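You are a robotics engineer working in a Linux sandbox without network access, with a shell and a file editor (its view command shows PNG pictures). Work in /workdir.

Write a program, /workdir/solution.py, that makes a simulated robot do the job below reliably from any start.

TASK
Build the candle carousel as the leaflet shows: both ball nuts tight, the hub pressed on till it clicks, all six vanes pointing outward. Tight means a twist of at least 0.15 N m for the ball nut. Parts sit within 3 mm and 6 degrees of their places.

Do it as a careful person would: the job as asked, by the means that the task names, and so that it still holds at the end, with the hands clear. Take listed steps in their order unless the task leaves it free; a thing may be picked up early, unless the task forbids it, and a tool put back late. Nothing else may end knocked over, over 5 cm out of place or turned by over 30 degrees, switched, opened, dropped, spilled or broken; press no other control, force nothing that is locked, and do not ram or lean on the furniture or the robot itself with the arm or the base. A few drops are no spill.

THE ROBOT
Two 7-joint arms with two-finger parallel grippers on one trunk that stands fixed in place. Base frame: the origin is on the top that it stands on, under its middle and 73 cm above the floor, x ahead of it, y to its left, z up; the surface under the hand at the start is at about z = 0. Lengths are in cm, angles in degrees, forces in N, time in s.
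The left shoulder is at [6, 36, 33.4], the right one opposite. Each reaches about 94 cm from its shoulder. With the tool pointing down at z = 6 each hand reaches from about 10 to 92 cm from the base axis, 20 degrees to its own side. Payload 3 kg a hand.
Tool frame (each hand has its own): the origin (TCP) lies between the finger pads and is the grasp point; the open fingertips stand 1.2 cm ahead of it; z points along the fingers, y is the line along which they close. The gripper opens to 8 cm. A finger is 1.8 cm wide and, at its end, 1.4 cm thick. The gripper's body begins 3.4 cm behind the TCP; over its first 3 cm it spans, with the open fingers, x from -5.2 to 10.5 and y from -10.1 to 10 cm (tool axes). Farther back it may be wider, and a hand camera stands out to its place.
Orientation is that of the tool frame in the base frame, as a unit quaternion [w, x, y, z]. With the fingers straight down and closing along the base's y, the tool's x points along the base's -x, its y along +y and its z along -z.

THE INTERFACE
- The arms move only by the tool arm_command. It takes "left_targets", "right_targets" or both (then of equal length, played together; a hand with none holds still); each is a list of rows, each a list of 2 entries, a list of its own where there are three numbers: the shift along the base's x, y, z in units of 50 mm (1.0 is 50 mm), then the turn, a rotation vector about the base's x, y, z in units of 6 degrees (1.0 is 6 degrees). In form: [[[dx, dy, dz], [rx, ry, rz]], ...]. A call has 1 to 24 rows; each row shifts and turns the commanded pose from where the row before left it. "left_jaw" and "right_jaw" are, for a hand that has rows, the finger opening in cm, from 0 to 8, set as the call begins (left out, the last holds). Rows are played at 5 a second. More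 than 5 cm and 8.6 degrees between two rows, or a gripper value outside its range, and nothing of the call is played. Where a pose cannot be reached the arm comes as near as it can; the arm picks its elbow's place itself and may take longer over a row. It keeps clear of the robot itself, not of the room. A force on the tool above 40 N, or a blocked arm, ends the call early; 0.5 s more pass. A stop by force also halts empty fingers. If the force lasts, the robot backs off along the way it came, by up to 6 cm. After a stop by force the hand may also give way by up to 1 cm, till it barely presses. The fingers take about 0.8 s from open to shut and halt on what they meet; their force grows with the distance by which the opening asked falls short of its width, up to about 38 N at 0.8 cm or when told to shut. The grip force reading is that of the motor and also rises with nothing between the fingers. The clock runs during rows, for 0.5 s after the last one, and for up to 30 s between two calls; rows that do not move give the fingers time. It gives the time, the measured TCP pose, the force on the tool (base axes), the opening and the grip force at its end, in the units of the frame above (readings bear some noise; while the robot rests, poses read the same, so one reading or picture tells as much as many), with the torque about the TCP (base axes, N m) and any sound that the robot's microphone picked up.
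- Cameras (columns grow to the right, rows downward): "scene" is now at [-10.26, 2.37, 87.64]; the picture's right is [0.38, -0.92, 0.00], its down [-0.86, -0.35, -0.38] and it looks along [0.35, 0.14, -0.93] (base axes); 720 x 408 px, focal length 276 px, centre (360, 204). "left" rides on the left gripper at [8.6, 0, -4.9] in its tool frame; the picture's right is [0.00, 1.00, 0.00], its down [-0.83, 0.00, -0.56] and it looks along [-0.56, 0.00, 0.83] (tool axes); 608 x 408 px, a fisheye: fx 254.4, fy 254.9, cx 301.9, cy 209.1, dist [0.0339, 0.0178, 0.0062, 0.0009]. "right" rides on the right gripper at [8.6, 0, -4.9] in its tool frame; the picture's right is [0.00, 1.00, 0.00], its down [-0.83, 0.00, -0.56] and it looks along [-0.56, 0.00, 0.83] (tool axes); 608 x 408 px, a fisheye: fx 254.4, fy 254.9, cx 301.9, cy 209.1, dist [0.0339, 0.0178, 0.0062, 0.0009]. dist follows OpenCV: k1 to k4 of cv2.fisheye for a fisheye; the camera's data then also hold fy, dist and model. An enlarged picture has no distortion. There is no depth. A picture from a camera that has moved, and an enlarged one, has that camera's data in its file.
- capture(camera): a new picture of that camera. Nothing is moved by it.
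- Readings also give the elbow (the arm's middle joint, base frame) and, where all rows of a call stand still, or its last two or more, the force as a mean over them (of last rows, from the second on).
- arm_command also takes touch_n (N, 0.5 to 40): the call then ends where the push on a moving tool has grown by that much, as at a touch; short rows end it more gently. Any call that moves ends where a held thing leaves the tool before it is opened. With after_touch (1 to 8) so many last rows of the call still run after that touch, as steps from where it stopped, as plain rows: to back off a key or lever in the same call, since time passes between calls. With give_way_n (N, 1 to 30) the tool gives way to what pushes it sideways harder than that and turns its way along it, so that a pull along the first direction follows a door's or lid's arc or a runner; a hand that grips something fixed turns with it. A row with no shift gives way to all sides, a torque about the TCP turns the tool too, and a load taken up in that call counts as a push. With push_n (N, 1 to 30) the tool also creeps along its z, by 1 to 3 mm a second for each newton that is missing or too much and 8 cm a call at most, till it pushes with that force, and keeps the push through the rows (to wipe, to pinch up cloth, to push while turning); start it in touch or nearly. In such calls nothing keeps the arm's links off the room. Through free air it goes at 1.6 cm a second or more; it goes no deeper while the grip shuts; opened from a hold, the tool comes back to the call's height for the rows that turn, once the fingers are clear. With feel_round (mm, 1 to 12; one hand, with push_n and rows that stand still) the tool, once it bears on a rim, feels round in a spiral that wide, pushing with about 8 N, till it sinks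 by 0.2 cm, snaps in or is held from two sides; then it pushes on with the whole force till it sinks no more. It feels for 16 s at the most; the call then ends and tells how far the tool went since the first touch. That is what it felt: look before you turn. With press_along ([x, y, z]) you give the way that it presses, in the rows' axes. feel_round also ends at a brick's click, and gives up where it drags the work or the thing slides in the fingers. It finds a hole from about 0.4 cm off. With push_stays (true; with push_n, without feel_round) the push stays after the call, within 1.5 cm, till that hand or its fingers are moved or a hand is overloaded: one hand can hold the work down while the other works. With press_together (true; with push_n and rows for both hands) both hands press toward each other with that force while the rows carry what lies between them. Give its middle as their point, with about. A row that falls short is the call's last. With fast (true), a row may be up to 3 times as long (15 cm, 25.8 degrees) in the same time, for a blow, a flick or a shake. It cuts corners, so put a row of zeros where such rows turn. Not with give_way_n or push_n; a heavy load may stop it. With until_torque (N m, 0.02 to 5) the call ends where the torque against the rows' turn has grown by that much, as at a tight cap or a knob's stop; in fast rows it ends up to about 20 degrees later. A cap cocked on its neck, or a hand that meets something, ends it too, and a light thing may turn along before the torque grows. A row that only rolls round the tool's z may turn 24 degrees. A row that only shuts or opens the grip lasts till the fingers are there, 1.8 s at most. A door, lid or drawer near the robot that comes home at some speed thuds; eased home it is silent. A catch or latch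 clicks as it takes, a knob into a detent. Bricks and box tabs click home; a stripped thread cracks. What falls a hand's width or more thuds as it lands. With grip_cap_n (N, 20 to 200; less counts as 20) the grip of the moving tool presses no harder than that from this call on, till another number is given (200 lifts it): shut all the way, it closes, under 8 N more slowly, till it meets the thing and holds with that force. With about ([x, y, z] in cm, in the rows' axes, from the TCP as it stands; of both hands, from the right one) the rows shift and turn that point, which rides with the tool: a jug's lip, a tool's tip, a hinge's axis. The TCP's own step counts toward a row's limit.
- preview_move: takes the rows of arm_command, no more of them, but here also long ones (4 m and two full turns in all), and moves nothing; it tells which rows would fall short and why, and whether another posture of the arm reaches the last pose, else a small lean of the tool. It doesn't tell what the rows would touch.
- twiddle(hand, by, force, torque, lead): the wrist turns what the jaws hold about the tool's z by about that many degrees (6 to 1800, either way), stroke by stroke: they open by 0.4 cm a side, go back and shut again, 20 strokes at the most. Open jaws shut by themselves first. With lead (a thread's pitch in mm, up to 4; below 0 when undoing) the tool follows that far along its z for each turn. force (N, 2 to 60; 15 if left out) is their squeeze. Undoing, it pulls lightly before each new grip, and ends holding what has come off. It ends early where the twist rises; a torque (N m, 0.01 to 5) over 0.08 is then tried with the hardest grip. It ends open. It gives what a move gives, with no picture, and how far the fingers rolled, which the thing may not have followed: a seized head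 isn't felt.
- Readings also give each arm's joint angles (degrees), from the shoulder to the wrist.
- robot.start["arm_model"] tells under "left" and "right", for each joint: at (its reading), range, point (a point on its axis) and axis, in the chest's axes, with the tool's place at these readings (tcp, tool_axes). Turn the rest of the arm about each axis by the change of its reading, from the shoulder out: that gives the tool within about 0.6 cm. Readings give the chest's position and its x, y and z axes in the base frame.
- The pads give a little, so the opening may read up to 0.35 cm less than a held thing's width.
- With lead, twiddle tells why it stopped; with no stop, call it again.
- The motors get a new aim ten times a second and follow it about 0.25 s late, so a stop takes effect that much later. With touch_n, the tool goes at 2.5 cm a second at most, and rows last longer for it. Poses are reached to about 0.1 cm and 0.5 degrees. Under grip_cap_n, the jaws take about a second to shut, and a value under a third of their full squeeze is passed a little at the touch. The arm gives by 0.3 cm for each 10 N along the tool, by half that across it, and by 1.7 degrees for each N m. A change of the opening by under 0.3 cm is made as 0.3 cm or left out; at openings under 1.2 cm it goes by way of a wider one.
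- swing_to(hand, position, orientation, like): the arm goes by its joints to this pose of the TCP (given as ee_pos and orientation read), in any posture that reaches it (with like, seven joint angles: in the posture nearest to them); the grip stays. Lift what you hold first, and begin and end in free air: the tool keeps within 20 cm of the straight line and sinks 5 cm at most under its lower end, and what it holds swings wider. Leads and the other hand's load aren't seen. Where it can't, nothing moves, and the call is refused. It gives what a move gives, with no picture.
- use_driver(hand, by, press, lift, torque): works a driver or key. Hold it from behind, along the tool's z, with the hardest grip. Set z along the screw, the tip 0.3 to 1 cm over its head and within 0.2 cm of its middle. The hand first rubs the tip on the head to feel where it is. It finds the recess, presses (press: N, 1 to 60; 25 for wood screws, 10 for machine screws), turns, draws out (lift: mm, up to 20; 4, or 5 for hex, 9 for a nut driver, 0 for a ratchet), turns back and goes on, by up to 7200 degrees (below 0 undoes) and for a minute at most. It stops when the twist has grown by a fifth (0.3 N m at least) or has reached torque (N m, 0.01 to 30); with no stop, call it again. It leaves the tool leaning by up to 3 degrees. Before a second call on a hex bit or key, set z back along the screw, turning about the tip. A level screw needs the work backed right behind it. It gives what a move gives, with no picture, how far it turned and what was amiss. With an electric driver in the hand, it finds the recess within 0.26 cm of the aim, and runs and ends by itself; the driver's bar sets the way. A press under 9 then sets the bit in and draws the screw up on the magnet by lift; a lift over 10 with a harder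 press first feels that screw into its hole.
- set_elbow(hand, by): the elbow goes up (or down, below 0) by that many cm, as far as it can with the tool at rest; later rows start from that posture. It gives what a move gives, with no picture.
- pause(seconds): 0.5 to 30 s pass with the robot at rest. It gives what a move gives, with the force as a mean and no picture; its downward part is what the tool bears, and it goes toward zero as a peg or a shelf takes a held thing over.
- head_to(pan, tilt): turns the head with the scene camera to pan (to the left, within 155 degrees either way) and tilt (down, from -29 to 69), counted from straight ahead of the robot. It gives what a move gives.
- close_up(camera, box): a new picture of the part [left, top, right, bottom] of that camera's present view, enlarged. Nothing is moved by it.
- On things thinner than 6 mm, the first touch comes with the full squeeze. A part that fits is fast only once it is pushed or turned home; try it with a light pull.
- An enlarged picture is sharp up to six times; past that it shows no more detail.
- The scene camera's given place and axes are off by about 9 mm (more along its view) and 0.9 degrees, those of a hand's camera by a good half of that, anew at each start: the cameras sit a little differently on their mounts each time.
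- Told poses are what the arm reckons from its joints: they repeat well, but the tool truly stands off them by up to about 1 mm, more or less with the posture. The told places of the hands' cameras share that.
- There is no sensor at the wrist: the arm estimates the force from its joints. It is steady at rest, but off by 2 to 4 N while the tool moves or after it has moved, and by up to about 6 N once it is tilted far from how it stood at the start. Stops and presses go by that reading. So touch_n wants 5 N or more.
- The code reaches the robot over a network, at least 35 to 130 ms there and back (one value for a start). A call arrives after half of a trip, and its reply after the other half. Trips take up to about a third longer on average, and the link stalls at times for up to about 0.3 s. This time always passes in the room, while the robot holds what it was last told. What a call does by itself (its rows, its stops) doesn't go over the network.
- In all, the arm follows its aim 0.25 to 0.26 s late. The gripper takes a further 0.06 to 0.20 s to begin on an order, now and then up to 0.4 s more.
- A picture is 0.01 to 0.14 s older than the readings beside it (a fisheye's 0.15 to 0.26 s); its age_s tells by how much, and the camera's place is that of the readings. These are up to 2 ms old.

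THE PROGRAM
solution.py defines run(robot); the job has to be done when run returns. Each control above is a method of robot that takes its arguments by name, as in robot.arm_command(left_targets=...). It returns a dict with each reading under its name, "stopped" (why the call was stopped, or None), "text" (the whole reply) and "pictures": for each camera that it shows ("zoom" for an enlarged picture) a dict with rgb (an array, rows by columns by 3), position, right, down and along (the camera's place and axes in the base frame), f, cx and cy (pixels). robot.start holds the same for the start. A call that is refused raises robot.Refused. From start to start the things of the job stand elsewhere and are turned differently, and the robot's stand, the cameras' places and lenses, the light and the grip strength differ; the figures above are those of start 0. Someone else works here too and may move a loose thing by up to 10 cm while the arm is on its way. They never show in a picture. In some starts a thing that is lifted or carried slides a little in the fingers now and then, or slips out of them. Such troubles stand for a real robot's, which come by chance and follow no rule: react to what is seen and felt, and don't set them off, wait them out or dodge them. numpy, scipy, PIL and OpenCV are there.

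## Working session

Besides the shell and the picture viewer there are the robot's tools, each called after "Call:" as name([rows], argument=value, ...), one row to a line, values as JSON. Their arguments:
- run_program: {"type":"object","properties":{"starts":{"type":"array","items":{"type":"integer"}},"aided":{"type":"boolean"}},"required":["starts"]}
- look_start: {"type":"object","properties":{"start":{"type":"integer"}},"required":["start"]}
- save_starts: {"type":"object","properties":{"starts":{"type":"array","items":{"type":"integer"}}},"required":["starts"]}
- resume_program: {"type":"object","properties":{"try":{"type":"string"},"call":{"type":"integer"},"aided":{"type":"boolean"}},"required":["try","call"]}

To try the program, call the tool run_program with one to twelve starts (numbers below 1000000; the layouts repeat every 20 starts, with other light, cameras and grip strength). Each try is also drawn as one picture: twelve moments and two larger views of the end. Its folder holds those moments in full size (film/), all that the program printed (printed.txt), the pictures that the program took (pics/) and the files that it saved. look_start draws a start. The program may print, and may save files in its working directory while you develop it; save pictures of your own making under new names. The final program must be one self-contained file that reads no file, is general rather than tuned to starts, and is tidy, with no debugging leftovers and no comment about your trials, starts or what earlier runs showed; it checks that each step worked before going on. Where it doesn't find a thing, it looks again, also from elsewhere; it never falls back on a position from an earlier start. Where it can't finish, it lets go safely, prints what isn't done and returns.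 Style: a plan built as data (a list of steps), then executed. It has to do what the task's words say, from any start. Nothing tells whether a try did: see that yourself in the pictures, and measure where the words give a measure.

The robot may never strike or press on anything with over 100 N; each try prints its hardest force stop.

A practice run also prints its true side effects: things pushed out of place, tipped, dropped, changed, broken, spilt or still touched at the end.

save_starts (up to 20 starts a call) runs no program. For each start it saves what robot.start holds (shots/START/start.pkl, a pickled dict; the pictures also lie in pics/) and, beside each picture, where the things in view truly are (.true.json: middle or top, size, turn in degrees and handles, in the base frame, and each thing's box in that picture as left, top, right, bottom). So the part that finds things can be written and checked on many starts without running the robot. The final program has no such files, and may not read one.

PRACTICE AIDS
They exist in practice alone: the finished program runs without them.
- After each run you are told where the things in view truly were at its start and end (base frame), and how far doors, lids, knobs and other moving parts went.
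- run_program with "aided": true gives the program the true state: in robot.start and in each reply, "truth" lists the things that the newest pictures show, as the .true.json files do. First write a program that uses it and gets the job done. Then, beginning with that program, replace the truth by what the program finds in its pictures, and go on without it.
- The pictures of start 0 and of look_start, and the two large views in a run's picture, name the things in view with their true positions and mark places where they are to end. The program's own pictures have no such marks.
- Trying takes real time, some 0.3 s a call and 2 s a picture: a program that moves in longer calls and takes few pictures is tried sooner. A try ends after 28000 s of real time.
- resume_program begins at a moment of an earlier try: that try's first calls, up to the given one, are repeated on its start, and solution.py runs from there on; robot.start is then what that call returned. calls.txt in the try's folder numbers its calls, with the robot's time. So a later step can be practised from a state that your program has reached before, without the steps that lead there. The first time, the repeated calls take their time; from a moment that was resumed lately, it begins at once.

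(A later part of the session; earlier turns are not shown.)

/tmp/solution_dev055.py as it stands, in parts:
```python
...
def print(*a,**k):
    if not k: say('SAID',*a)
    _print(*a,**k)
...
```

Call:
run_program(starts=[141,143,146,147,148,149,150,151,152,155,157,159])

```text
start 141: the program ran to its end; ended at 1402 s after 911 calls; force stops 0; side effects: none; picture: runs/060_start141/film.png
truly, at the start (base frame, cm): carousel foot middle [33.8, 7.9, 7.4], turned -90.0 degrees; tall tealight middle [23.4, -10.8, 1.0], turned -93.0 degrees; tall tealight middle [32.9, -6.7, 1.0], turned -74.0 degrees; tall tealight middle [12.3, -15.3, 1.0], turned -89.0 degrees; tall tealight middle [22.5, -18.0, 1.0], turned -129.0 degrees; turntable with spindle middle [42.5, -13.0, 9.3], turned -90.0 degrees; turned tree middle [39.0, -22.7, 3.5], turned -90.0 degrees; turned pillar middle [20.3, -4.5, 5.3], turned -81.0 degrees; turned tree middle [39.0, -28.3, 3.5], turned -90.0 degrees; turned pillar middle [32.5, -14.0, 5.3], turned -58.0 degrees; cross beam middle [43.4, 36.3, 1.1], turned -70.0 degrees; wooden vane middle [24.5, 39.9, 1.9], turned -90.0 degrees; wooden vane middle [29.7, 39.9, 1.9], turned -90.0 degrees; wooden vane middle [34.9, 39.9, 1.9], turned -90.0 degrees; wooden vane middle [24.5, 25.9, 1.9], turned -90.0 degrees; wooden vane middle [29.7, 25.9, 1.9], turned -90.0 degrees
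truly, at the end (base frame, cm): carousel foot middle [33.9, 8.0, 7.4], turned -91.0 degrees; tall tealight middle [27.7, 3.7, 2.2], turned -64.0 degrees; tall tealight middle [40.3, 12.2, 2.2], turned -15.0 degrees; tall tealight middle [27.9, 12.5, 2.2], turned 180.0 degrees; tall tealight middle [40.2, 3.5, 2.2], turned -100.0 degrees; turntable with spindle middle [34.0, 8.0, 9.5], turned 87.0 degrees; turned tree middle [31.1, 8.2, 5.7], turned 117.0 degrees; turned pillar middle [33.8, 0.3, 7.2], turned -97.0 degrees; turned tree middle [36.9, 7.9, 5.7], turned -92.0 degrees; turned pillar middle [34.1, 15.8, 7.2], turned 1.0 degrees; cross beam middle [34.0, 8.1, 13.0], turned 89.0 degrees; wooden vane middle [39.8, 7.6, 19.0], turned -4.0 degrees; wooden vane middle [37.3, 12.9, 19.0], turned 56.0 degrees; wooden vane middle [36.5, 2.7, 19.0], turned -64.0 degrees; wooden vane middle [30.7, 3.1, 19.0], turned -124.0 degrees; wooden vane middle [31.4, 13.3, 19.0], turned 116.0 degrees
a ball nut holds 0.25 N m after 6.51 turns
a ball nut holds 0.25 N m after 6.35 turns
the hub is not where it was; trying again
the carousel is built

start 143: the program ran to its end; ended at 1470 s after 910 calls; force stops 0; side effects: none; picture: runs/060_start143/film.png
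truly, at the start (base frame, cm): carousel foot middle [31.6, 5.5, 7.4], turned -97.0 degrees; tall tealight middle [21.9, -10.1, 1.0], turned -84.0 degrees; tall tealight middle [15.1, -13.7, 1.0], turned -111.0 degrees; tall tealight middle [17.4, -22.4, 1.0], turned -119.0 degrees; tall tealight middle [22.1, -30.4, 1.0], turned -79.0 degrees; turntable with spindle middle [42.5, -13.0, 9.3], turned -90.0 degrees; turned tree middle [39.0, -22.7, 3.5], turned -90.0 degrees; turned pillar middle [33.6, -10.8, 5.3], turned -100.0 degrees; turned tree middle [39.0, -28.3, 3.5], turned -90.0 degrees; turned pillar middle [28.9, -15.9, 5.3], turned -77.0 degrees; cross beam middle [42.0, 30.3, 0.5], turned -82.0 degrees; wooden vane middle [24.5, 39.9, 1.9], turned -90.0 degrees; wooden vane middle [29.7, 39.9, 1.9], turned -90.0 degrees; wooden vane middle [34.9, 39.9, 1.9], turned -90.0 degrees; wooden vane middle [24.5, 25.9, 1.9], turned -90.0 degrees; wooden vane middle [29.7, 25.9, 1.9], turned -90.0 degrees
truly, at the end (base frame, cm): carousel foot middle [31.4, 5.3, 7.4], turned -97.0 degrees; tall tealight middle [24.7, 1.7, 2.2], turned -90.0 degrees; tall tealight middle [38.2, 9.0, 2.2], turned 3.0 degrees; tall tealight middle [37.2, 0.3, 2.2], turned -54.0 degrees; tall tealight middle [25.7, 10.5, 2.2], turned -130.0 degrees; turntable with spindle middle [31.4, 5.3, 9.5], turned -94.0 degrees; turned tree middle [28.6, 5.5, 5.7], turned 130.0 degrees; turned pillar middle [30.5, -2.5, 7.2], turned -83.0 degrees; turned tree middle [34.3, 5.2, 5.7], turned -79.0 degrees; turned pillar middle [32.4, 13.1, 7.2], turned -55.0 degrees; cross beam middle [31.5, 5.3, 13.0], turned 83.0 degrees; wooden vane middle [37.3, 5.0, 19.0], turned -3.0 degrees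; wooden vane middle [34.6, 10.3, 19.0], turned 57.0 degrees; wooden vane middle [34.1, 0.1, 19.0], turned -63.0 degrees; wooden vane middle [28.2, 0.4, 19.0], turned -123.0 degrees; wooden vane middle [28.7, 10.6, 19.0], turned 117.0 degrees
the tealight is not where it was; trying again
the beam has slipped out of the fingers; trying again
a ball nut holds 0.25 N m after 6.50 turns
a ball nut holds 0.25 N m after 6.39 turns
the carousel is built

start 146: the program ran to its end; ended at 1399 s after 905 calls; force stops 0; side effects: none; picture: runs/060_start146/film.png
truly, at the start (base frame, cm): carousel foot middle [34.2, 16.8, 7.4], turned -105.0 degrees; tall tealight middle [14.9, 9.8, 1.0], turned -80.0 degrees; tall tealight middle [16.4, -4.7, 1.0], turned -90.0 degrees; tall tealight middle [17.1, -16.3, 1.0], turned -65.0 degrees; tall tealight middle [18.0, -23.2, 1.0], turned -104.0 degrees; turntable with spindle middle [42.5, -3.0, 9.3], turned -90.0 degrees; turned tree middle [39.0, -12.7, 3.5], turned -90.0 degrees; turned pillar middle [30.7, -2.1, 5.3], turned -84.0 degrees; turned tree middle [39.0, -18.3, 3.5], turned -90.0 degrees; turned pillar middle [28.6, -9.5, 5.3], turned -116.0 degrees; cross beam middle [42.1, 41.6, 0.5], turned -88.0 degrees; wooden vane middle [24.5, 49.9, 1.9], turned -90.0 degrees; wooden vane middle [29.7, 49.9, 1.9], turned -90.0 degrees; wooden vane middle [34.9, 49.9, 1.9], turned -90.0 degrees; wooden vane middle [24.5, 35.9, 1.9], turned -90.0 degrees; wooden vane middle [29.7, 35.9, 1.9], turned -90.0 degrees
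truly, at the end (base frame, cm): carousel foot middle [34.2, 16.6, 7.4], turned -106.0 degrees; tall tealight middle [29.5, 22.6, 2.2], turned 9.0 degrees; tall tealight middle [27.0, 14.2, 2.2], turned -121.0 degrees; tall tealight middle [39.0, 10.6, 2.2], turned 9.0 degrees; tall tealight middle [41.5, 19.1, 2.2], turned 15.0 degrees; turntable with spindle middle [34.2, 16.7, 9.5], turned -103.0 degrees; turned tree middle [31.4, 17.3, 5.7], turned 92.0 degrees; turned pillar middle [32.0, 9.2, 7.2], turned -47.0 degrees; turned tree middle [37.0, 16.0, 5.7], turned 17.0 degrees; turned pillar middle [36.3, 24.1, 7.2], turned -42.0 degrees; cross beam middle [34.2, 16.6, 13.0], turned -106.0 degrees; wooden vane middle [39.9, 15.2, 19.0], turned -14.0 degrees; wooden vane middle [38.3, 20.9, 19.0], turned 46.0 degrees; wooden vane middle [35.8, 11.0, 19.0], turned -74.0 degrees; wooden vane middle [32.6, 22.3, 19.0], turned 106.0 degrees; wooden vane middle [30.1, 12.4, 19.0], turned -134.0 degrees
a ball nut holds 0.25 N m after 6.40 turns
a ball nut holds 0.25 N m after 6.44 turns
the vane has not stayed in its seat; trying again
the carousel is built

start 147: the program ran to its end; ended at 1507 s after 946 calls; force stops 0; side effects: none; picture: runs/060_start147/film.png
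truly, at the start (base frame, cm): carousel foot middle [29.6, 14.1, 7.4], turned -93.0 degrees; tall tealight middle [10.8, 7.9, 1.0], turned -58.0 degrees; tall tealight middle [20.2, -5.3, 1.0], turned -83.0 degrees; tall tealight middle [13.1, -6.0, 1.0], turned -89.0 degrees; tall tealight middle [15.7, -23.8, 1.0], turned -75.0 degrees; turntable with spindle middle [42.5, -3.0, 9.3], turned -90.0 degrees; turned tree middle [39.0, -12.7, 3.5], turned -90.0 degrees; turned pillar middle [31.5, -0.3, 5.3], turned -80.0 degrees; turned tree middle [39.0, -18.3, 3.5], turned -90.0 degrees; turned pillar middle [28.5, -6.9, 5.3], turned -80.0 degrees; cross beam middle [43.6, 43.9, 0.5], turned -93.0 degrees; wooden vane middle [24.5, 49.9, 1.9], turned -90.0 degrees; wooden vane middle [29.7, 49.9, 1.9], turned -90.0 degrees; wooden vane middle [34.9, 49.9, 1.9], turned -90.0 degrees; wooden vane middle [24.5, 35.9, 1.9], turned -90.0 degrees; wooden vane middle [29.7, 35.9, 1.9], turned -90.0 degrees
truly, at the end (base frame, cm): carousel foot middle [32.0, 13.5, 7.4], turned -115.0 degrees; tall tealight middle [28.2, 20.1, 2.2], turned -173.0 degrees; tall tealight middle [39.5, 15.0, 2.2], turned -93.0 degrees; tall tealight middle [24.6, 12.1, 2.2], turned -100.0 degrees; tall tealight middle [35.9, 7.0, 2.2], turned -144.0 degrees; turntable with spindle middle [32.0, 13.5, 9.5], turned -112.0 degrees; turned tree middle [29.3, 14.6, 5.7], turned -156.0 degrees; turned pillar middle [28.8, 6.5, 7.2], turned -98.0 degrees; turned tree middle [34.7, 12.5, 5.7], turned -53.0 degrees; turned pillar middle [35.2, 20.6, 7.2], turned -129.0 degrees; cross beam middle [32.1, 13.6, 13.0], turned 65.0 degrees; wooden vane middle [37.4, 11.3, 19.0], turned -23.0 degrees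; wooden vane middle [36.7, 17.1, 19.0], turned 37.0 degrees; wooden vane middle [32.8, 7.7, 19.0], turned -83.0 degrees; wooden vane middle [31.3, 19.4, 19.0], turned 97.0 degrees; wooden vane middle [27.3, 10.0, 19.0], turned -143.0 degrees
the ball nut sits askew in the fingers; trying again
a ball nut holds 0.25 N m after 6.41 turns
a ball nut holds 0.25 N m after 6.41 turns
the carousel is built

start 148: the program ran to its end; ended at 1670 s after 1036 calls; force stops 0; side effects: none; picture: runs/060_start148/film.png
truly, at the start (base frame, cm): carousel foot middle [34.4, 18.0, 7.4], turned -86.0 degrees; tall tealight middle [17.6, 1.7, 1.0], turned -72.0 degrees; tall tealight middle [19.7, -8.6, 1.0], turned -84.0 degrees; tall tealight middle [13.3, -4.6, 1.0], turned -71.0 degrees; tall tealight middle [14.3, -16.1, 1.0], turned -56.0 degrees; turntable with spindle middle [42.5, -3.0, 9.3], turned -90.0 degrees; turned tree middle [39.0, -12.7, 3.5], turned -90.0 degrees; turned pillar middle [29.7, -0.4, 5.3], turned -63.0 degrees; turned tree middle [39.0, -18.3, 3.5], turned -90.0 degrees; turned pillar middle [29.6, -9.1, 5.3], turned -59.0 degrees; cross beam middle [43.0, 40.4, 0.5], turned -96.0 degrees; wooden vane middle [24.5, 49.9, 1.9], turned -90.0 degrees; wooden vane middle [29.7, 49.9, 1.9], turned -90.0 degrees; wooden vane middle [34.9, 49.9, 1.9], turned -90.0 degrees; wooden vane middle [24.5, 35.9, 1.9], turned -90.0 degrees; wooden vane middle [29.7, 35.9, 1.9], turned -90.0 degrees
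truly, at the end (base frame, cm): carousel foot middle [37.3, 18.0, 7.4], turned -109.0 degrees; tall tealight middle [44.6, 20.1, 2.2], turned -60.0 degrees; tall tealight middle [41.8, 11.8, 2.2], turned -89.0 degrees; tall tealight middle [30.1, 15.9, 2.2], turned -90.0 degrees; tall tealight middle [32.9, 24.2, 2.2], turned -44.0 degrees; turntable with spindle middle [37.3, 18.0, 9.5], turned -79.0 degrees; turned tree middle [34.5, 17.4, 5.7], turned 87.0 degrees; turned pillar middle [34.7, 10.7, 7.2], turned -97.0 degrees; turned tree middle [40.2, 18.5, 5.7], turned -125.0 degrees; turned pillar middle [39.9, 25.4, 7.2], turned -121.0 degrees; cross beam middle [37.3, 18.0, 13.0], turned -109.0 degrees; wooden vane middle [41.3, 13.6, 19.0], turned -48.0 degrees; wooden vane middle [33.4, 22.3, 19.0], turned 132.0 degrees; wooden vane middle [35.5, 12.4, 19.0], turned -108.0 degrees; wooden vane middle [39.2, 23.6, 18.9], turned 72.0 degrees; wooden vane middle [31.6, 16.7, 19.0], turned -168.0 degrees
the right arm strays from its way; trying again
there is no clear way for the right arm; trying again
the arm fell short; trying again
the beam sits askew in the fingers; trying again
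a ball nut holds 0.22 N m after 7.72 turns
a ball nut holds 0.25 N m after 6.40 turns
the carousel is built

start 149: the program ran to its end; ended at 1542 s after 913 calls; force stops 1, the hardest at 40 N; side effects: none; picture: runs/060_start149/film.png
truly, at the start (base frame, cm): carousel foot middle [33.0, 6.5, 7.4], turned -107.0 degrees; tall tealight middle [15.4, -8.5, 1.0], turned -78.0 degrees; tall tealight middle [25.6, -15.6, 1.0], turned -57.0 degrees; tall tealight middle [13.4, -22.9, 1.0], turned -110.0 degrees; tall tealight middle [26.0, -28.9, 1.0], turned -78.0 degrees; turntable with spindle middle [42.5, -13.0, 9.3], turned -90.0 degrees; turned tree middle [39.0, -22.7, 3.5], turned -90.0 degrees; turned pillar middle [31.6, -12.1, 5.3], turned -118.0 degrees; turned tree middle [39.0, -28.3, 3.5], turned -90.0 degrees; turned pillar middle [31.8, -17.0, 5.3], turned -93.0 degrees; cross beam middle [44.4, 37.1, 1.3], turned -79.0 degrees; wooden vane middle [24.5, 39.9, 1.9], turned -90.0 degrees; wooden vane middle [29.7, 39.9, 1.9], turned -90.0 degrees; wooden vane middle [34.9, 39.9, 1.9], turned -90.0 degrees; wooden vane middle [24.5, 25.9, 1.9], turned -90.0 degrees; wooden vane middle [29.7, 25.9, 1.9], turned -90.0 degrees
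truly, at the end (base frame, cm): carousel foot middle [32.9, 6.2, 7.4], turned -111.0 degrees; tall tealight middle [40.2, 8.1, 2.2], turned -54.0 degrees; tall tealight middle [28.7, 12.6, 2.2], turned 12.0 degrees; tall tealight middle [25.5, 4.4, 2.2], turned -81.0 degrees; tall tealight middle [37.2, -0.2, 2.2], turned 7.0 degrees; turntable with spindle middle [32.9, 6.2, 9.5], turned -110.0 degrees; turned tree middle [35.6, 5.2, 5.7], turned -124.0 degrees; turned pillar middle [30.1, -1.1, 7.2], turned -111.0 degrees; turned tree middle [30.2, 7.2, 5.7], turned 71.0 degrees; turned pillar middle [35.7, 13.4, 7.2], turned -112.0 degrees; cross beam middle [32.9, 6.3, 13.0], turned 69.0 degrees; wooden vane middle [38.3, 3.9, 19.0], turned -23.0 degrees; wooden vane middle [37.6, 9.7, 19.0], turned 37.0 degrees; wooden vane middle [33.6, 0.4, 19.0], turned -83.0 degrees; wooden vane middle [28.2, 2.7, 19.0], turned -143.0 degrees; wooden vane middle [32.2, 12.1, 19.0], turned 97.0 degrees
the beam sits askew in the fingers; trying again
a ball nut holds 0.25 N m after 6.40 turns
a ball nut holds 0.25 N m after 6.40 turns
the carousel is built

start 150: the program ran to its end; ended at 1369 s after 930 calls; force stops 0; side effects: none; picture: runs/060_start150/film.png
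truly, at the start (base frame, cm): carousel foot middle [30.9, 6.0, 7.4], turned -78.0 degrees; tall tealight middle [19.4, -11.9, 1.0], turned -82.0 degrees; tall tealight middle [19.1, -18.6, 1.0], turned -74.0 degrees; tall tealight middle [26.4, -18.1, 1.0], turned -87.0 degrees; tall tealight middle [32.6, -35.8, 1.0], turned -84.0 degrees; turntable with spindle middle [42.5, -13.0, 9.3], turned -90.0 degrees; turned tree middle [39.0, -22.7, 3.5], turned -90.0 degrees; turned pillar middle [31.2, -9.7, 5.3], turned -76.0 degrees; turned tree middle [39.0, -28.3, 3.5], turned -90.0 degrees; turned pillar middle [31.6, -18.8, 5.3], turned -101.0 degrees; cross beam middle [43.6, 30.2, 1.1], turned -71.0 degrees; wooden vane middle [24.5, 39.9, 1.9], turned -90.0 degrees; wooden vane middle [29.7, 39.9, 1.9], turned -90.0 degrees; wooden vane middle [34.9, 39.9, 1.9], turned -90.0 degrees; wooden vane middle [24.5, 25.9, 1.9], turned -90.0 degrees; wooden vane middle [29.7, 25.9, 1.9], turned -90.0 degrees
truly, at the end (base frame, cm): carousel foot middle [30.8, 6.0, 7.4], turned -78.0 degrees; tall tealight middle [37.8, 2.9, 2.2], turned -24.0 degrees; tall tealight middle [36.0, 11.5, 2.2], turned -62.0 degrees; tall tealight middle [23.8, 9.0, 2.2], turned -30.0 degrees; tall tealight middle [25.6, 0.4, 2.2], turned -27.0 degrees; turntable with spindle middle [30.8, 6.0, 9.5], turned -79.0 degrees; turned tree middle [28.0, 5.5, 5.7], turned 86.0 degrees; turned pillar middle [32.4, -1.7, 7.2], turned -49.0 degrees; turned tree middle [33.6, 6.5, 5.7], turned -65.0 degrees; turned pillar middle [29.3, 13.6, 7.2], turned -62.0 degrees; cross beam middle [30.8, 5.9, 13.0], turned -78.0 degrees; wooden vane middle [34.5, 1.4, 19.0], turned -51.0 degrees;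 wooden vane middle [27.1, 10.6, 19.0], turned 129.0 degrees; wooden vane middle [36.6, 6.9, 19.0], turned 9.0 degrees; wooden vane middle [25.0, 5.1, 19.0], turned -171.0 degrees; wooden vane middle [32.9, 11.5, 19.0], turned 69.0 degrees
the beam sits askew in the fingers; trying again
the beam has slipped out of the fingers; trying again
a ball nut holds 0.25 N m after 6.40 turns
a ball nut holds 0.25 N m after 6.40 turns
the carousel is built

start 151: the program ran to its end; ended at 1654 s after 988 calls; force stops 0; side effects: none; picture: runs/060_start151/film.png
truly, at the start (base frame, cm): carousel foot middle [36.4, 16.1, 7.4], turned -88.0 degrees; tall tealight middle [13.8, 3.7, 1.0], turned -67.0 degrees; tall tealight middle [16.3, -6.8, 1.0], turned -91.0 degrees; tall tealight middle [25.3, -12.6, 1.0], turned -68.0 degrees; tall tealight middle [10.8, -17.2, 1.0], turned -110.0 degrees; turntable with spindle middle [42.5, -3.0, 9.3], turned -90.0 degrees; turned tree middle [39.0, -12.7, 3.5], turned -90.0 degrees; turned pillar middle [21.5, 6.9, 5.3], turned -84.0 degrees; turned tree middle [39.0, -18.3, 3.5], turned -90.0 degrees; turned pillar middle [31.5, -9.7, 5.3], turned -76.0 degrees; cross beam middle [41.8, 48.1, 0.5], turned -76.0 degrees; wooden vane middle [24.5, 49.9, 1.9], turned -90.0 degrees; wooden vane middle [29.7, 49.9, 1.9], turned -90.0 degrees; wooden vane middle [34.9, 49.9, 1.9], turned -90.0 degrees; wooden vane middle [24.5, 35.9, 1.9], turned -90.0 degrees; wooden vane middle [29.7, 35.9, 1.9], turned -90.0 degrees
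truly, at the end (base frame, cm): carousel foot middle [36.7, 15.8, 7.4], turned -89.0 degrees; tall tealight middle [30.6, 11.2, 2.2], turned -54.0 degrees; tall tealight middle [42.9, 20.3, 2.2], turned -44.0 degrees; tall tealight middle [43.1, 11.5, 2.2], turned -52.0 degrees; tall tealight middle [30.5, 20.1, 2.2], turned 146.0 degrees; turntable with spindle middle [36.7, 15.8, 9.5], turned 64.0 degrees; turned tree middle [34.1, 17.1, 5.7], turned -27.0 degrees; turned pillar middle [37.0, 8.0, 7.2], turned -13.0 degrees; turned tree middle [39.3, 14.5, 5.7], turned -41.0 degrees; turned pillar middle [36.5, 23.6, 7.2], turned 60.0 degrees; cross beam middle [36.7, 15.8, 13.0], turned 91.0 degrees; wooden vane middle [31.8, 12.5, 19.0], turned -146.0 degrees; wooden vane middle [41.6, 19.0, 19.0], turned 34.0 degrees; wooden vane middle [37.1, 9.9, 19.0], turned -86.0 degrees; wooden vane middle [36.4, 21.7, 19.0], turned 93.0 degrees; wooden vane middle [42.0, 13.2, 19.0], turned -26.0 degrees
a ball nut holds 0.25 N m after 6.41 turns
a ball nut holds 0.25 N m after 6.42 turns
the carousel is built

start 152: the program ran to its end; ended at 1366 s after 915 calls; force stops 0; side effects: none; picture: runs/060_start152/film.png
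truly, at the start (base frame, cm): carousel foot middle [33.0, 16.7, 7.4], turned -79.0 degrees; tall tealight middle [14.5, 1.1, 1.0], turned -87.0 degrees; tall tealight middle [12.1, -6.0, 1.0], turned -77.0 degrees; tall tealight middle [20.6, -4.2, 1.0], turned -81.0 degrees; tall tealight middle [11.5, -22.0, 1.0], turned -69.0 degrees; turntable with spindle middle [42.5, -3.0, 9.3], turned -90.0 degrees; turned tree middle [39.0, -12.7, 3.5], turned -90.0 degrees; turned pillar middle [29.1, -1.2, 5.3], turned -77.0 degrees; turned tree middle [39.0, -18.3, 3.5], turned -90.0 degrees; turned pillar middle [34.7, -5.6, 5.3], turned -78.0 degrees; cross beam middle [46.3, 42.2, 1.7], turned -85.0 degrees; wooden vane middle [24.5, 49.9, 1.9], turned -90.0 degrees; wooden vane middle [29.7, 49.9, 1.9], turned -90.0 degrees; wooden vane middle [34.9, 49.9, 1.9], turned -90.0 degrees; wooden vane middle [24.5, 35.9, 1.9], turned -90.0 degrees; wooden vane middle [29.7, 35.9, 1.9], turned -90.0 degrees
truly, at the end (base frame, cm): carousel foot middle [35.0, 16.4, 7.4], turned -95.0 degrees; tall tealight middle [41.6, 20.2, 2.2], turned -62.0 degrees; tall tealight middle [29.1, 21.4, 2.2], turned -112.0 degrees; tall tealight middle [40.8, 11.4, 2.2], turned -71.0 degrees; tall tealight middle [28.3, 12.6, 2.2], turned 30.0 degrees; turntable with spindle middle [35.0, 16.4, 9.5], turned -96.0 degrees; turned tree middle [32.1, 16.7, 5.7], turned 144.0 degrees; turned pillar middle [34.2, 8.6, 7.2], turned -98.0 degrees; turned tree middle [37.8, 16.1, 5.7], turned 55.0 degrees; turned pillar middle [35.6, 24.1, 7.2], turned -125.0 degrees; cross beam middle [35.0, 16.3, 13.0], turned 85.0 degrees; wooden vane middle [37.5, 11.0, 19.0], turned -65.0 degrees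; wooden vane middle [40.8, 15.9, 19.0], turned -5.0 degrees; wooden vane middle [31.6, 11.5, 19.0], turned -125.0 degrees; wooden vane middle [29.1, 16.8, 19.0], turned 176.0 degrees; wooden vane middle [38.3, 21.2, 19.0], turned 55.0 degrees
a ball nut holds 0.25 N m after 6.46 turns
a ball nut holds 0.25 N m after 6.46 turns
the carousel is built

start 155: the program ran to its end; ended at 1392 s after 858 calls; force stops 0; side effects: none; picture: runs/060_start155/film.png
truly, at the start (base frame, cm): carousel foot middle [31.1, 5.3, 7.4], turned -102.0 degrees; tall tealight middle [15.2, -9.1, 1.0], turned -82.0 degrees; tall tealight middle [25.7, -18.2, 1.0], turned -97.0 degrees; tall tealight middle [19.0, -24.8, 1.0], turned -64.0 degrees; tall tealight middle [30.9, -36.7, 1.0], turned -122.0 degrees; turntable with spindle middle [42.5, -13.0, 9.3], turned -90.0 degrees; turned tree middle [39.0, -22.7, 3.5], turned -90.0 degrees; turned pillar middle [34.4, -10.9, 5.3], turned -82.0 degrees; turned tree middle [39.0, -28.3, 3.5], turned -90.0 degrees; turned pillar middle [28.5, -11.6, 5.3], turned -85.0 degrees; cross beam middle [43.0, 33.7, 0.5], turned -92.0 degrees; wooden vane middle [24.5, 39.9, 1.9], turned -90.0 degrees; wooden vane middle [29.7, 39.9, 1.9], turned -90.0 degrees; wooden vane middle [34.9, 39.9, 1.9], turned -90.0 degrees; wooden vane middle [24.5, 25.9, 1.9], turned -90.0 degrees; wooden vane middle [29.7, 25.9, 1.9], turned -90.0 degrees
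truly, at the end (base frame, cm): carousel foot middle [30.9, 5.2, 7.4], turned -104.0 degrees; tall tealight middle [25.9, 11.0, 2.2], turned -141.0 degrees; tall tealight middle [35.9, -0.6, 2.2], turned -78.0 degrees; tall tealight middle [38.0, 8.0, 2.2], turned -2.0 degrees; tall tealight middle [23.8, 2.4, 2.2], turned -61.0 degrees; turntable with spindle middle [30.9, 5.2, 9.5], turned -101.0 degrees; turned tree middle [33.8, 4.7, 5.7], turned -117.0 degrees; turned pillar middle [29.1, -2.3, 7.2], turned -91.0 degrees; turned tree middle [28.1, 5.8, 5.7], turned 67.0 degrees; turned pillar middle [32.8, 12.8, 7.2], turned -99.0 degrees; cross beam middle [31.0, 5.2, 13.0], turned 76.0 degrees; wooden vane middle [36.7, 3.9, 19.0], turned -13.0 degrees; wooden vane middle [32.7, -0.4, 19.0], turned -73.0 degrees; wooden vane middle [34.9, 9.6, 19.0], turned 47.0 degrees; wooden vane middle [26.9, 0.9, 19.0], turned -133.0 degrees; wooden vane middle [29.2, 10.8, 19.0], turned 107.0 degrees
a ball nut holds 0.25 N m after 6.46 turns
a ball nut holds 0.25 N m after 6.40 turns
the carousel is built

start 157: the program ran to its end; ended at 1504 s after 944 calls; force stops 0; side effects: none; picture: runs/060_start157/film.png
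truly, at the start (base frame, cm): carousel foot middle [36.4, 6.5, 7.4], turned -88.0 degrees; tall tealight middle [16.5, -10.8, 1.0], turned -68.0 degrees; tall tealight middle [22.9, -10.4, 1.0], turned -105.0 degrees; tall tealight middle [16.1, -18.9, 1.0], turned -55.0 degrees; tall tealight middle [35.1, -37.0, 1.0], turned -90.0 degrees; turntable with spindle middle [42.5, -13.0, 9.3], turned -90.0 degrees; turned tree middle [39.0, -22.7, 3.5], turned -90.0 degrees; turned pillar middle [28.5, -10.4, 5.3], turned -75.0 degrees; turned tree middle [39.0, -28.3, 3.5], turned -90.0 degrees; turned pillar middle [30.1, -19.7, 5.3], turned -73.0 degrees; cross beam middle [44.7, 36.9, 1.1], turned -108.0 degrees; wooden vane middle [24.5, 39.9, 1.9], turned -90.0 degrees; wooden vane middle [29.7, 39.9, 1.9], turned -90.0 degrees; wooden vane middle [34.9, 39.9, 1.9], turned -90.0 degrees; wooden vane middle [24.5, 25.9, 1.9], turned -90.0 degrees; wooden vane middle [29.7, 25.9, 1.9], turned -90.0 degrees
truly, at the end (base frame, cm): carousel foot middle [36.5, 6.5, 7.4], turned -88.0 degrees; tall tealight middle [42.6, 11.2, 2.2], turned 55.0 degrees; tall tealight middle [30.5, 1.8, 2.2], turned -133.0 degrees; tall tealight middle [30.1, 10.6, 2.2], turned 23.0 degrees; tall tealight middle [43.0, 2.4, 2.2], turned 3.0 degrees; turntable with spindle middle [36.6, 6.5, 9.5], turned 90.0 degrees; turned tree middle [33.7, 6.5, 5.7], turned 102.0 degrees; turned pillar middle [36.8, -1.4, 7.2], turned -73.0 degrees; turned tree middle [39.4, 6.5, 5.7], turned -91.0 degrees; turned pillar middle [36.3, 14.3, 7.2], turned -104.0 degrees; cross beam middle [36.6, 6.5, 13.0], turned 92.0 degrees; wooden vane middle [42.4, 6.5, 19.0], turned 0.0 degrees; wooden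 vane middle [39.5, 1.4, 19.0], turned -60.0 degrees; wooden vane middle [39.5, 11.6, 19.0], turned 60.0 degrees; wooden vane middle [33.6, 1.3, 19.0], turned -120.0 degrees; wooden vane middle [33.6, 11.6, 19.0], turned 120.0 degrees
the beam sits askew in the fingers; trying again
a ball nut holds 0.25 N m after 6.43 turns
a ball nut holds 0.25 N m after 6.40 turns
the left arm strays from its way; trying again
the carousel is built

start 159: the program ran to its end; ended at 1381 s after 872 calls; force stops 0; side effects: none; picture: runs/060_start159/film.png
truly, at the start (base frame, cm): carousel foot middle [36.8, 5.1, 7.4], turned -99.0 degrees; tall tealight middle [19.6, -8.5, 1.0], turned -94.0 degrees; tall tealight middle [25.3, -16.5, 1.0], turned -79.0 degrees; tall tealight middle [25.5, -23.7, 1.0], turned -117.0 degrees; tall tealight middle [16.4, -21.9, 1.0], turned -52.0 degrees; turntable with spindle middle [42.5, -13.0, 9.3], turned -90.0 degrees; turned tree middle [39.0, -22.7, 3.5], turned -90.0 degrees; turned pillar middle [20.2, -2.6, 5.3], turned -99.0 degrees; turned tree middle [39.0, -28.3, 3.5], turned -90.0 degrees; turned pillar middle [32.1, -13.3, 5.3], turned -122.0 degrees; cross beam middle [48.9, 35.9, 1.7], turned -101.0 degrees; wooden vane middle [24.5, 39.9, 1.9], turned -90.0 degrees; wooden vane middle [29.7, 39.9, 1.9], turned -90.0 degrees; wooden vane middle [34.9, 39.9, 1.9], turned -90.0 degrees; wooden vane middle [24.5, 25.9, 1.9], turned -90.0 degrees; wooden vane middle [29.7, 25.9, 1.9], turned -90.0 degrees
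truly, at the end (base frame, cm): carousel foot middle [36.8, 5.0, 7.4], turned -101.0 degrees; tall tealight middle [31.5, 10.5, 2.2], turned -150.0 degrees; tall tealight middle [29.9, 1.9, 2.2], turned -75.0 degrees; tall tealight middle [43.7, 8.1, 2.2], turned -53.0 degrees; tall tealight middle [42.2, -0.5, 2.2], turned -48.0 degrees; turntable with spindle middle [36.8, 5.0, 9.5], turned 79.0 degrees; turned tree middle [34.0, 5.6, 5.7], turned -176.0 degrees; turned pillar middle [35.4, -2.7, 7.2], turned -145.0 degrees; turned tree middle [39.7, 4.4, 5.7], turned -55.0 degrees; turned pillar middle [38.2, 12.7, 7.2], turned -116.0 degrees; cross beam middle [36.8, 5.0, 13.0], turned 79.0 degrees; wooden vane middle [42.6, 3.9, 19.0], turned -11.0 degrees; wooden vane middle [38.7, -0.6, 19.0], turned -71.0 degrees; wooden vane middle [40.7, 9.4, 19.0], turned 49.0 degrees; wooden vane middle [33.0, 0.5, 19.0], turned -131.0 degrees; wooden vane middle [34.9, 10.5, 19.0], turned 109.0 degrees
a ball nut holds 0.25 N m after 6.41 turns
a ball nut holds 0.25 N m after 6.40 turns
the carousel is built
```

```bash
cd /workdir && cp solution.py backup/solution_060.py && ls runs/060_start146 && ls runs/060_start146/pics | tail -6 && python3 - <<'E'
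from PIL import Image, ImageDraw
import glob
ds=sorted(glob.glob('runs/060_start*'))
M=Image.new('RGB',(1920,1200))
for k,d in enumerate(ds):
    f=sorted(glob.glob(d+'/film/*'))[-1]; im=Image.open(f).convert('RGB')
    c=im.crop((230,110,410,260)).resize((480,400),Image.LANCZOS); ImageDraw.Draw(c).text((5,5),d[-3:],fill='yellow')
    M.paste(c,((k%4)*480,(k//4)*400))
M.save('/tmp/end060.png'); print(im.size)
M=Image.new('RGB',(1920,1200))
for k,d in enumerate(ds):
    f=sorted(glob.glob(d+'/pics/*.png'),key=lambda s:int(s.split('/')[-1].split('_')[0]))[-1]; im=Image.open(f).convert('RGB'); im.thumbnail((480,400))
    ImageDraw.Draw(im).text((5,5),d[-3:]+' '+f.split('/')[-1],fill='yellow'); M.paste(im,((k%4)*480,(k//4)*400))
M.save('/tmp/last060.png')
E
grep -n -B3 -A2 twiddle runs/060_start148/calls.txt | cut -c1-100; grep -n -i "stop\|force" runs/060_start149/calls.txt | head
```

```text
calls.txt
film
film.png
pics
printed.txt
solution.py
951_left.json
951_left.png
954_zoom.json
954_zoom.png
962_zoom.json
962_zoom.png
(640, 400)
594-594 908.4 s arm_command
595-595 909.4 s arm_command
596-596 910.5 s arm_command
597:597 919.9 s twiddle
598-598 921.0 s arm_command
599:599 946.5 s twiddle
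600-600 947.5 s arm_command
601-601 948.9 s arm_command
602:602 977.0 s twiddle
603-603 977.9 s arm_command
604-604 979.1 s arm_command
605:605 990.9 s twiddle
606-606 992.3 s arm_command
607-607 993.8 s arm_command
--
729-729 1194.7 s arm_command
730-730 1195.9 s arm_command
731-731 1197.1 s arm_command
732:732 1208.6 s twiddle
733-733 1209.8 s arm_command
734-734 1211.4 s arm_command
```

View /tmp/end060.png

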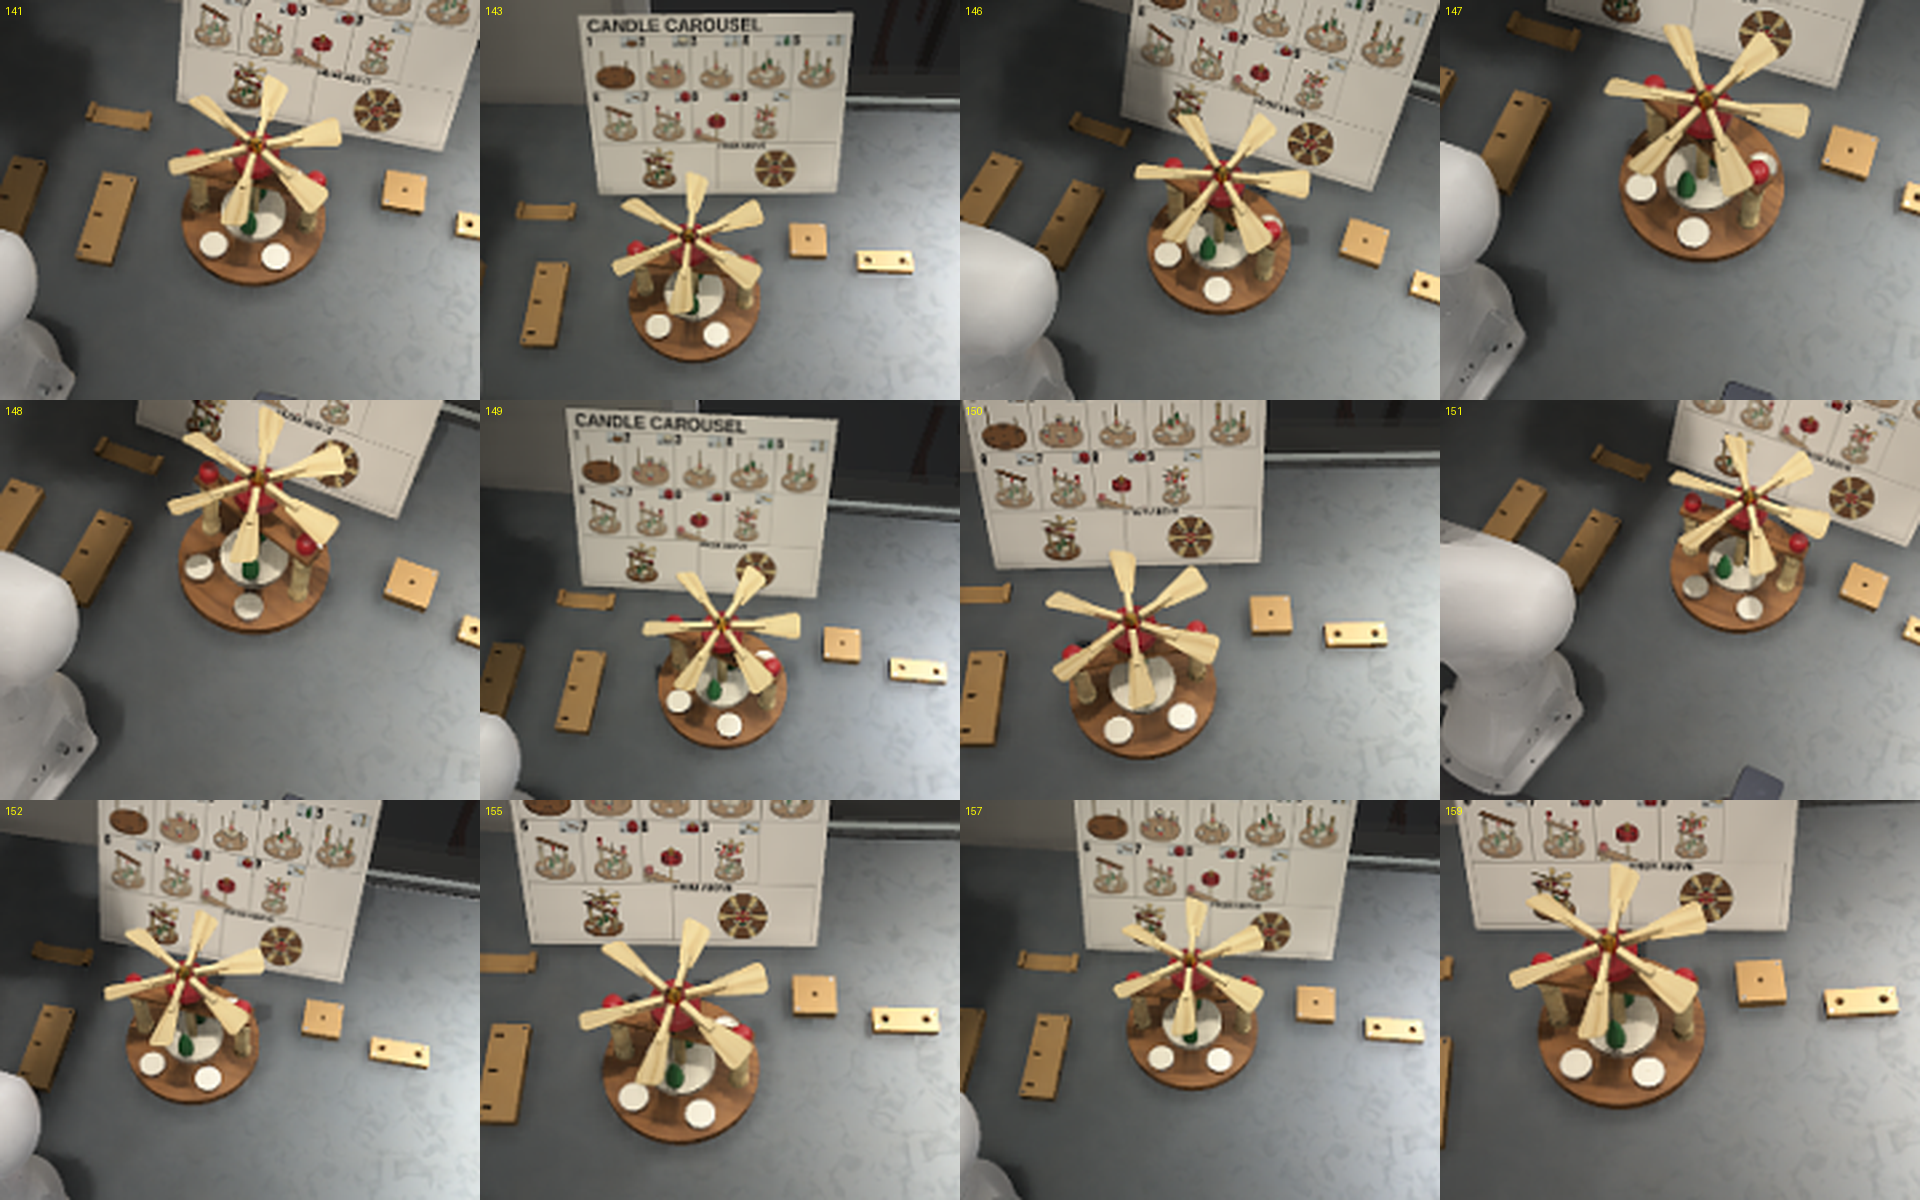

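View /tmp/last060.png

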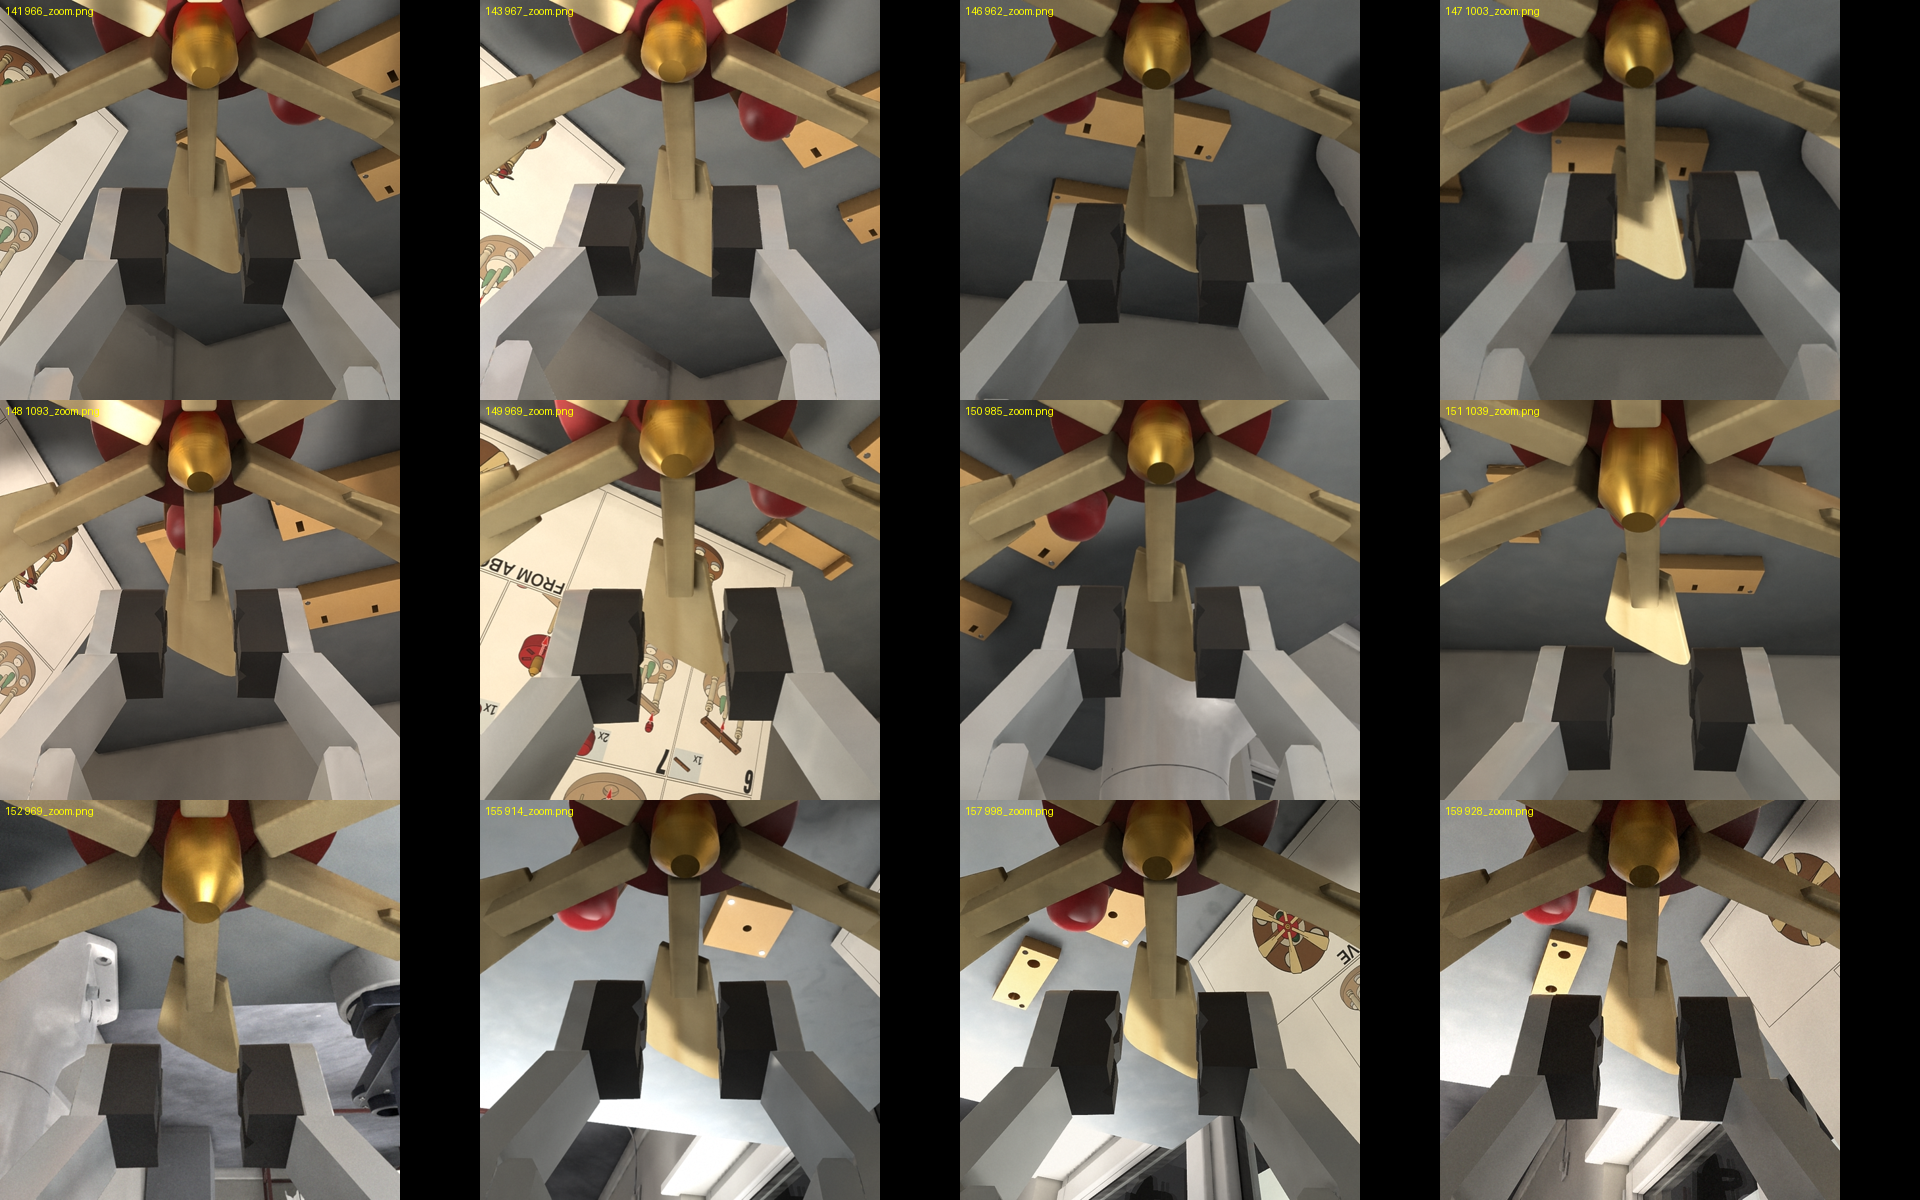

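```bash
cd /workdir && cat > solution.py <<'E'
import numpy as np
from scipy.spatial.transform import Rotation as R
def run(robot):
    s=robot.start
    H=max(('left','right'),key=lambda h:s[h+'_finger_gap'])
    print(H,[(s[h+'_finger_gap'],s[h+'_grip_force'],s[h+'_ee_pos']) for h in ('left','right')],s[H+'_joint angles'])
    S=[[0,0,0],[0,0,0]]
    def cmd(rows,**k): return robot.arm_command(**{H+'_targets':rows},**k)
    def roll(a,n=1): return cmd([[[0,0,0],[0,0,-a/6/n]]]*n+[S]*3)
    def jaw(g): return cmd([S]*2,**{H+'_jaw':g})
    def tw(by,tq):
        r=robot.twiddle(hand=H,by=by,force=38,torque=tq,lead=1.0)
        print(by,tq,r['t'],r.get('fingers rolled'),r.get('strokes'),(r['stopped'] or '')[:60],r[H+'_joint angles'][6],r[H+'_ee_pos'][2])
    def ladder(tag,n,a):
        print(tag,[roll(a)[H+'_wrist_torque'][2] for k in range(n)])
    for tq in (0.15,0.15,0.2,0.22,0.25,0.3): tw(45,tq)
    roll(-10); roll(10); ladder('open',10,4); roll(-50,4); roll(10)
    r=jaw(0); print(r[H+'_finger_gap'],r[H+'_grip_force']); ladder('shut',10,4)
E
```

```text
(no output)
```

Call:
resume_program(try="060_start148", call=605)

```text
start 148: the program crashed; ended at 956 s after 7 calls; force stops 0; side effects: carousel nut is still touched; picture: runs/061_start148/film.png
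truly, at the start (base frame, cm): carousel foot middle [34.4, 18.0, 7.4], turned -86.0 degrees; tall tealight middle [17.6, 1.7, 1.0], turned -72.0 degrees; tall tealight middle [19.7, -8.6, 1.0], turned -84.0 degrees; tall tealight middle [13.3, -4.6, 1.0], turned -71.0 degrees; tall tealight middle [14.3, -16.1, 1.0], turned -56.0 degrees; turntable with spindle middle [42.5, -3.0, 9.3], turned -90.0 degrees; turned tree middle [39.0, -12.7, 3.5], turned -90.0 degrees; turned pillar middle [29.7, -0.4, 5.3], turned -63.0 degrees; turned tree middle [39.0, -18.3, 3.5], turned -90.0 degrees; turned pillar middle [29.6, -9.1, 5.3], turned -59.0 degrees; cross beam middle [43.0, 40.4, 0.5], turned -96.0 degrees; wooden vane middle [24.5, 49.9, 1.9], turned -90.0 degrees; wooden vane middle [29.7, 49.9, 1.9], turned -90.0 degrees; wooden vane middle [34.9, 49.9, 1.9], turned -90.0 degrees; wooden vane middle [24.5, 35.9, 1.9], turned -90.0 degrees; wooden vane middle [29.7, 35.9, 1.9], turned -90.0 degrees
truly, at the end (base frame, cm): carousel foot middle [35.6, 18.9, 7.4], turned -83.0 degrees; tall tealight middle [30.0, 13.8, 2.2], turned -64.0 degrees; tall tealight middle [28.9, 22.5, 2.2], turned -18.0 degrees; turntable with spindle middle [35.6, 18.8, 9.5], turned -54.0 degrees; turned tree middle [33.3, 17.1, 5.7], turned 113.0 degrees; turned pillar middle [36.5, 11.0, 7.3], turned -71.0 degrees; turned tree middle [37.9, 20.5, 5.7], turned -99.0 degrees; turned pillar middle [34.7, 26.6, 7.3], turned -96.0 degrees; cross beam middle [35.7, 18.8, 13.0], turned -83.0 degrees; wooden vane middle [24.5, 49.9, 1.9], turned -90.0 degrees; wooden vane middle [29.7, 49.9, 1.9], turned -90.0 degrees; wooden vane middle [34.9, 49.9, 1.9], turned -90.0 degrees; wooden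 vane middle [24.5, 35.9, 1.9], turned -90.0 degrees; wooden vane middle [29.7, 35.9, 1.9], turned -90.0 degrees; wooden vane middle [34.9, 35.9, 1.9], turned -90.0 degrees; ball nut middle [24.7, -16.1, 1.1], turned -105.0 degrees
left [(0.53, 28.5, [34.12, 26.16, 14.99]), (0.0, 22.5, [35.5, 10.63, 17.02])] [2.7, 2.8, -4.7, 151.1, 38.2, 74.6, -160.8]
45 0.15 945.3 0.0 0 the grip shut on nothing -158.2 15.72
45 0.15 947.4 0.0 0 the jaws are shut, and hold nothing -158.2 15.72
45 0.2 949.5 0.0 0 the jaws are shut, and hold nothing -158.2 15.72
45 0.22 951.6 0.0 0 the jaws are shut, and hold nothing -158.2 15.72
45 0.25 953.7 0.0 0 the jaws are shut, and hold nothing -158.2 15.72
45 0.3 955.8 0.0 0 the jaws are shut, and hold nothing -158.2 15.72
Traceback (most recent call last):
  File "solution.py", line 17, in run
    roll(-10); roll(10); ladder('open',10,4); roll(-50,4); roll(10)
    ~~~~^^^^^
  File "solution.py", line 9, in roll
    def roll(a,n=1): return cmd([[[0,0,0],[0,0,-a/6/n]]]*n+[S]*3)
                            ~~~^^^^^^^^^^^^^^^^^^^^^^^^^^^^^^^^^^
  File "solution.py", line 8, in cmd
    def cmd(rows,**k): return robot.arm_command(**{H+'_targets':rows},**k)
                              ~~~~~~~~~~~~~~~~~^^^^^^^^^^^^^^^^^^^^^^^^^^^
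Refused: row 1 steps farther than a row can; nothing moved
```

```bash
cd /workdir && cp solution.py /tmp/probe148.py && cp backup/solution_060.py solution.py
```

```text
(no output)
```

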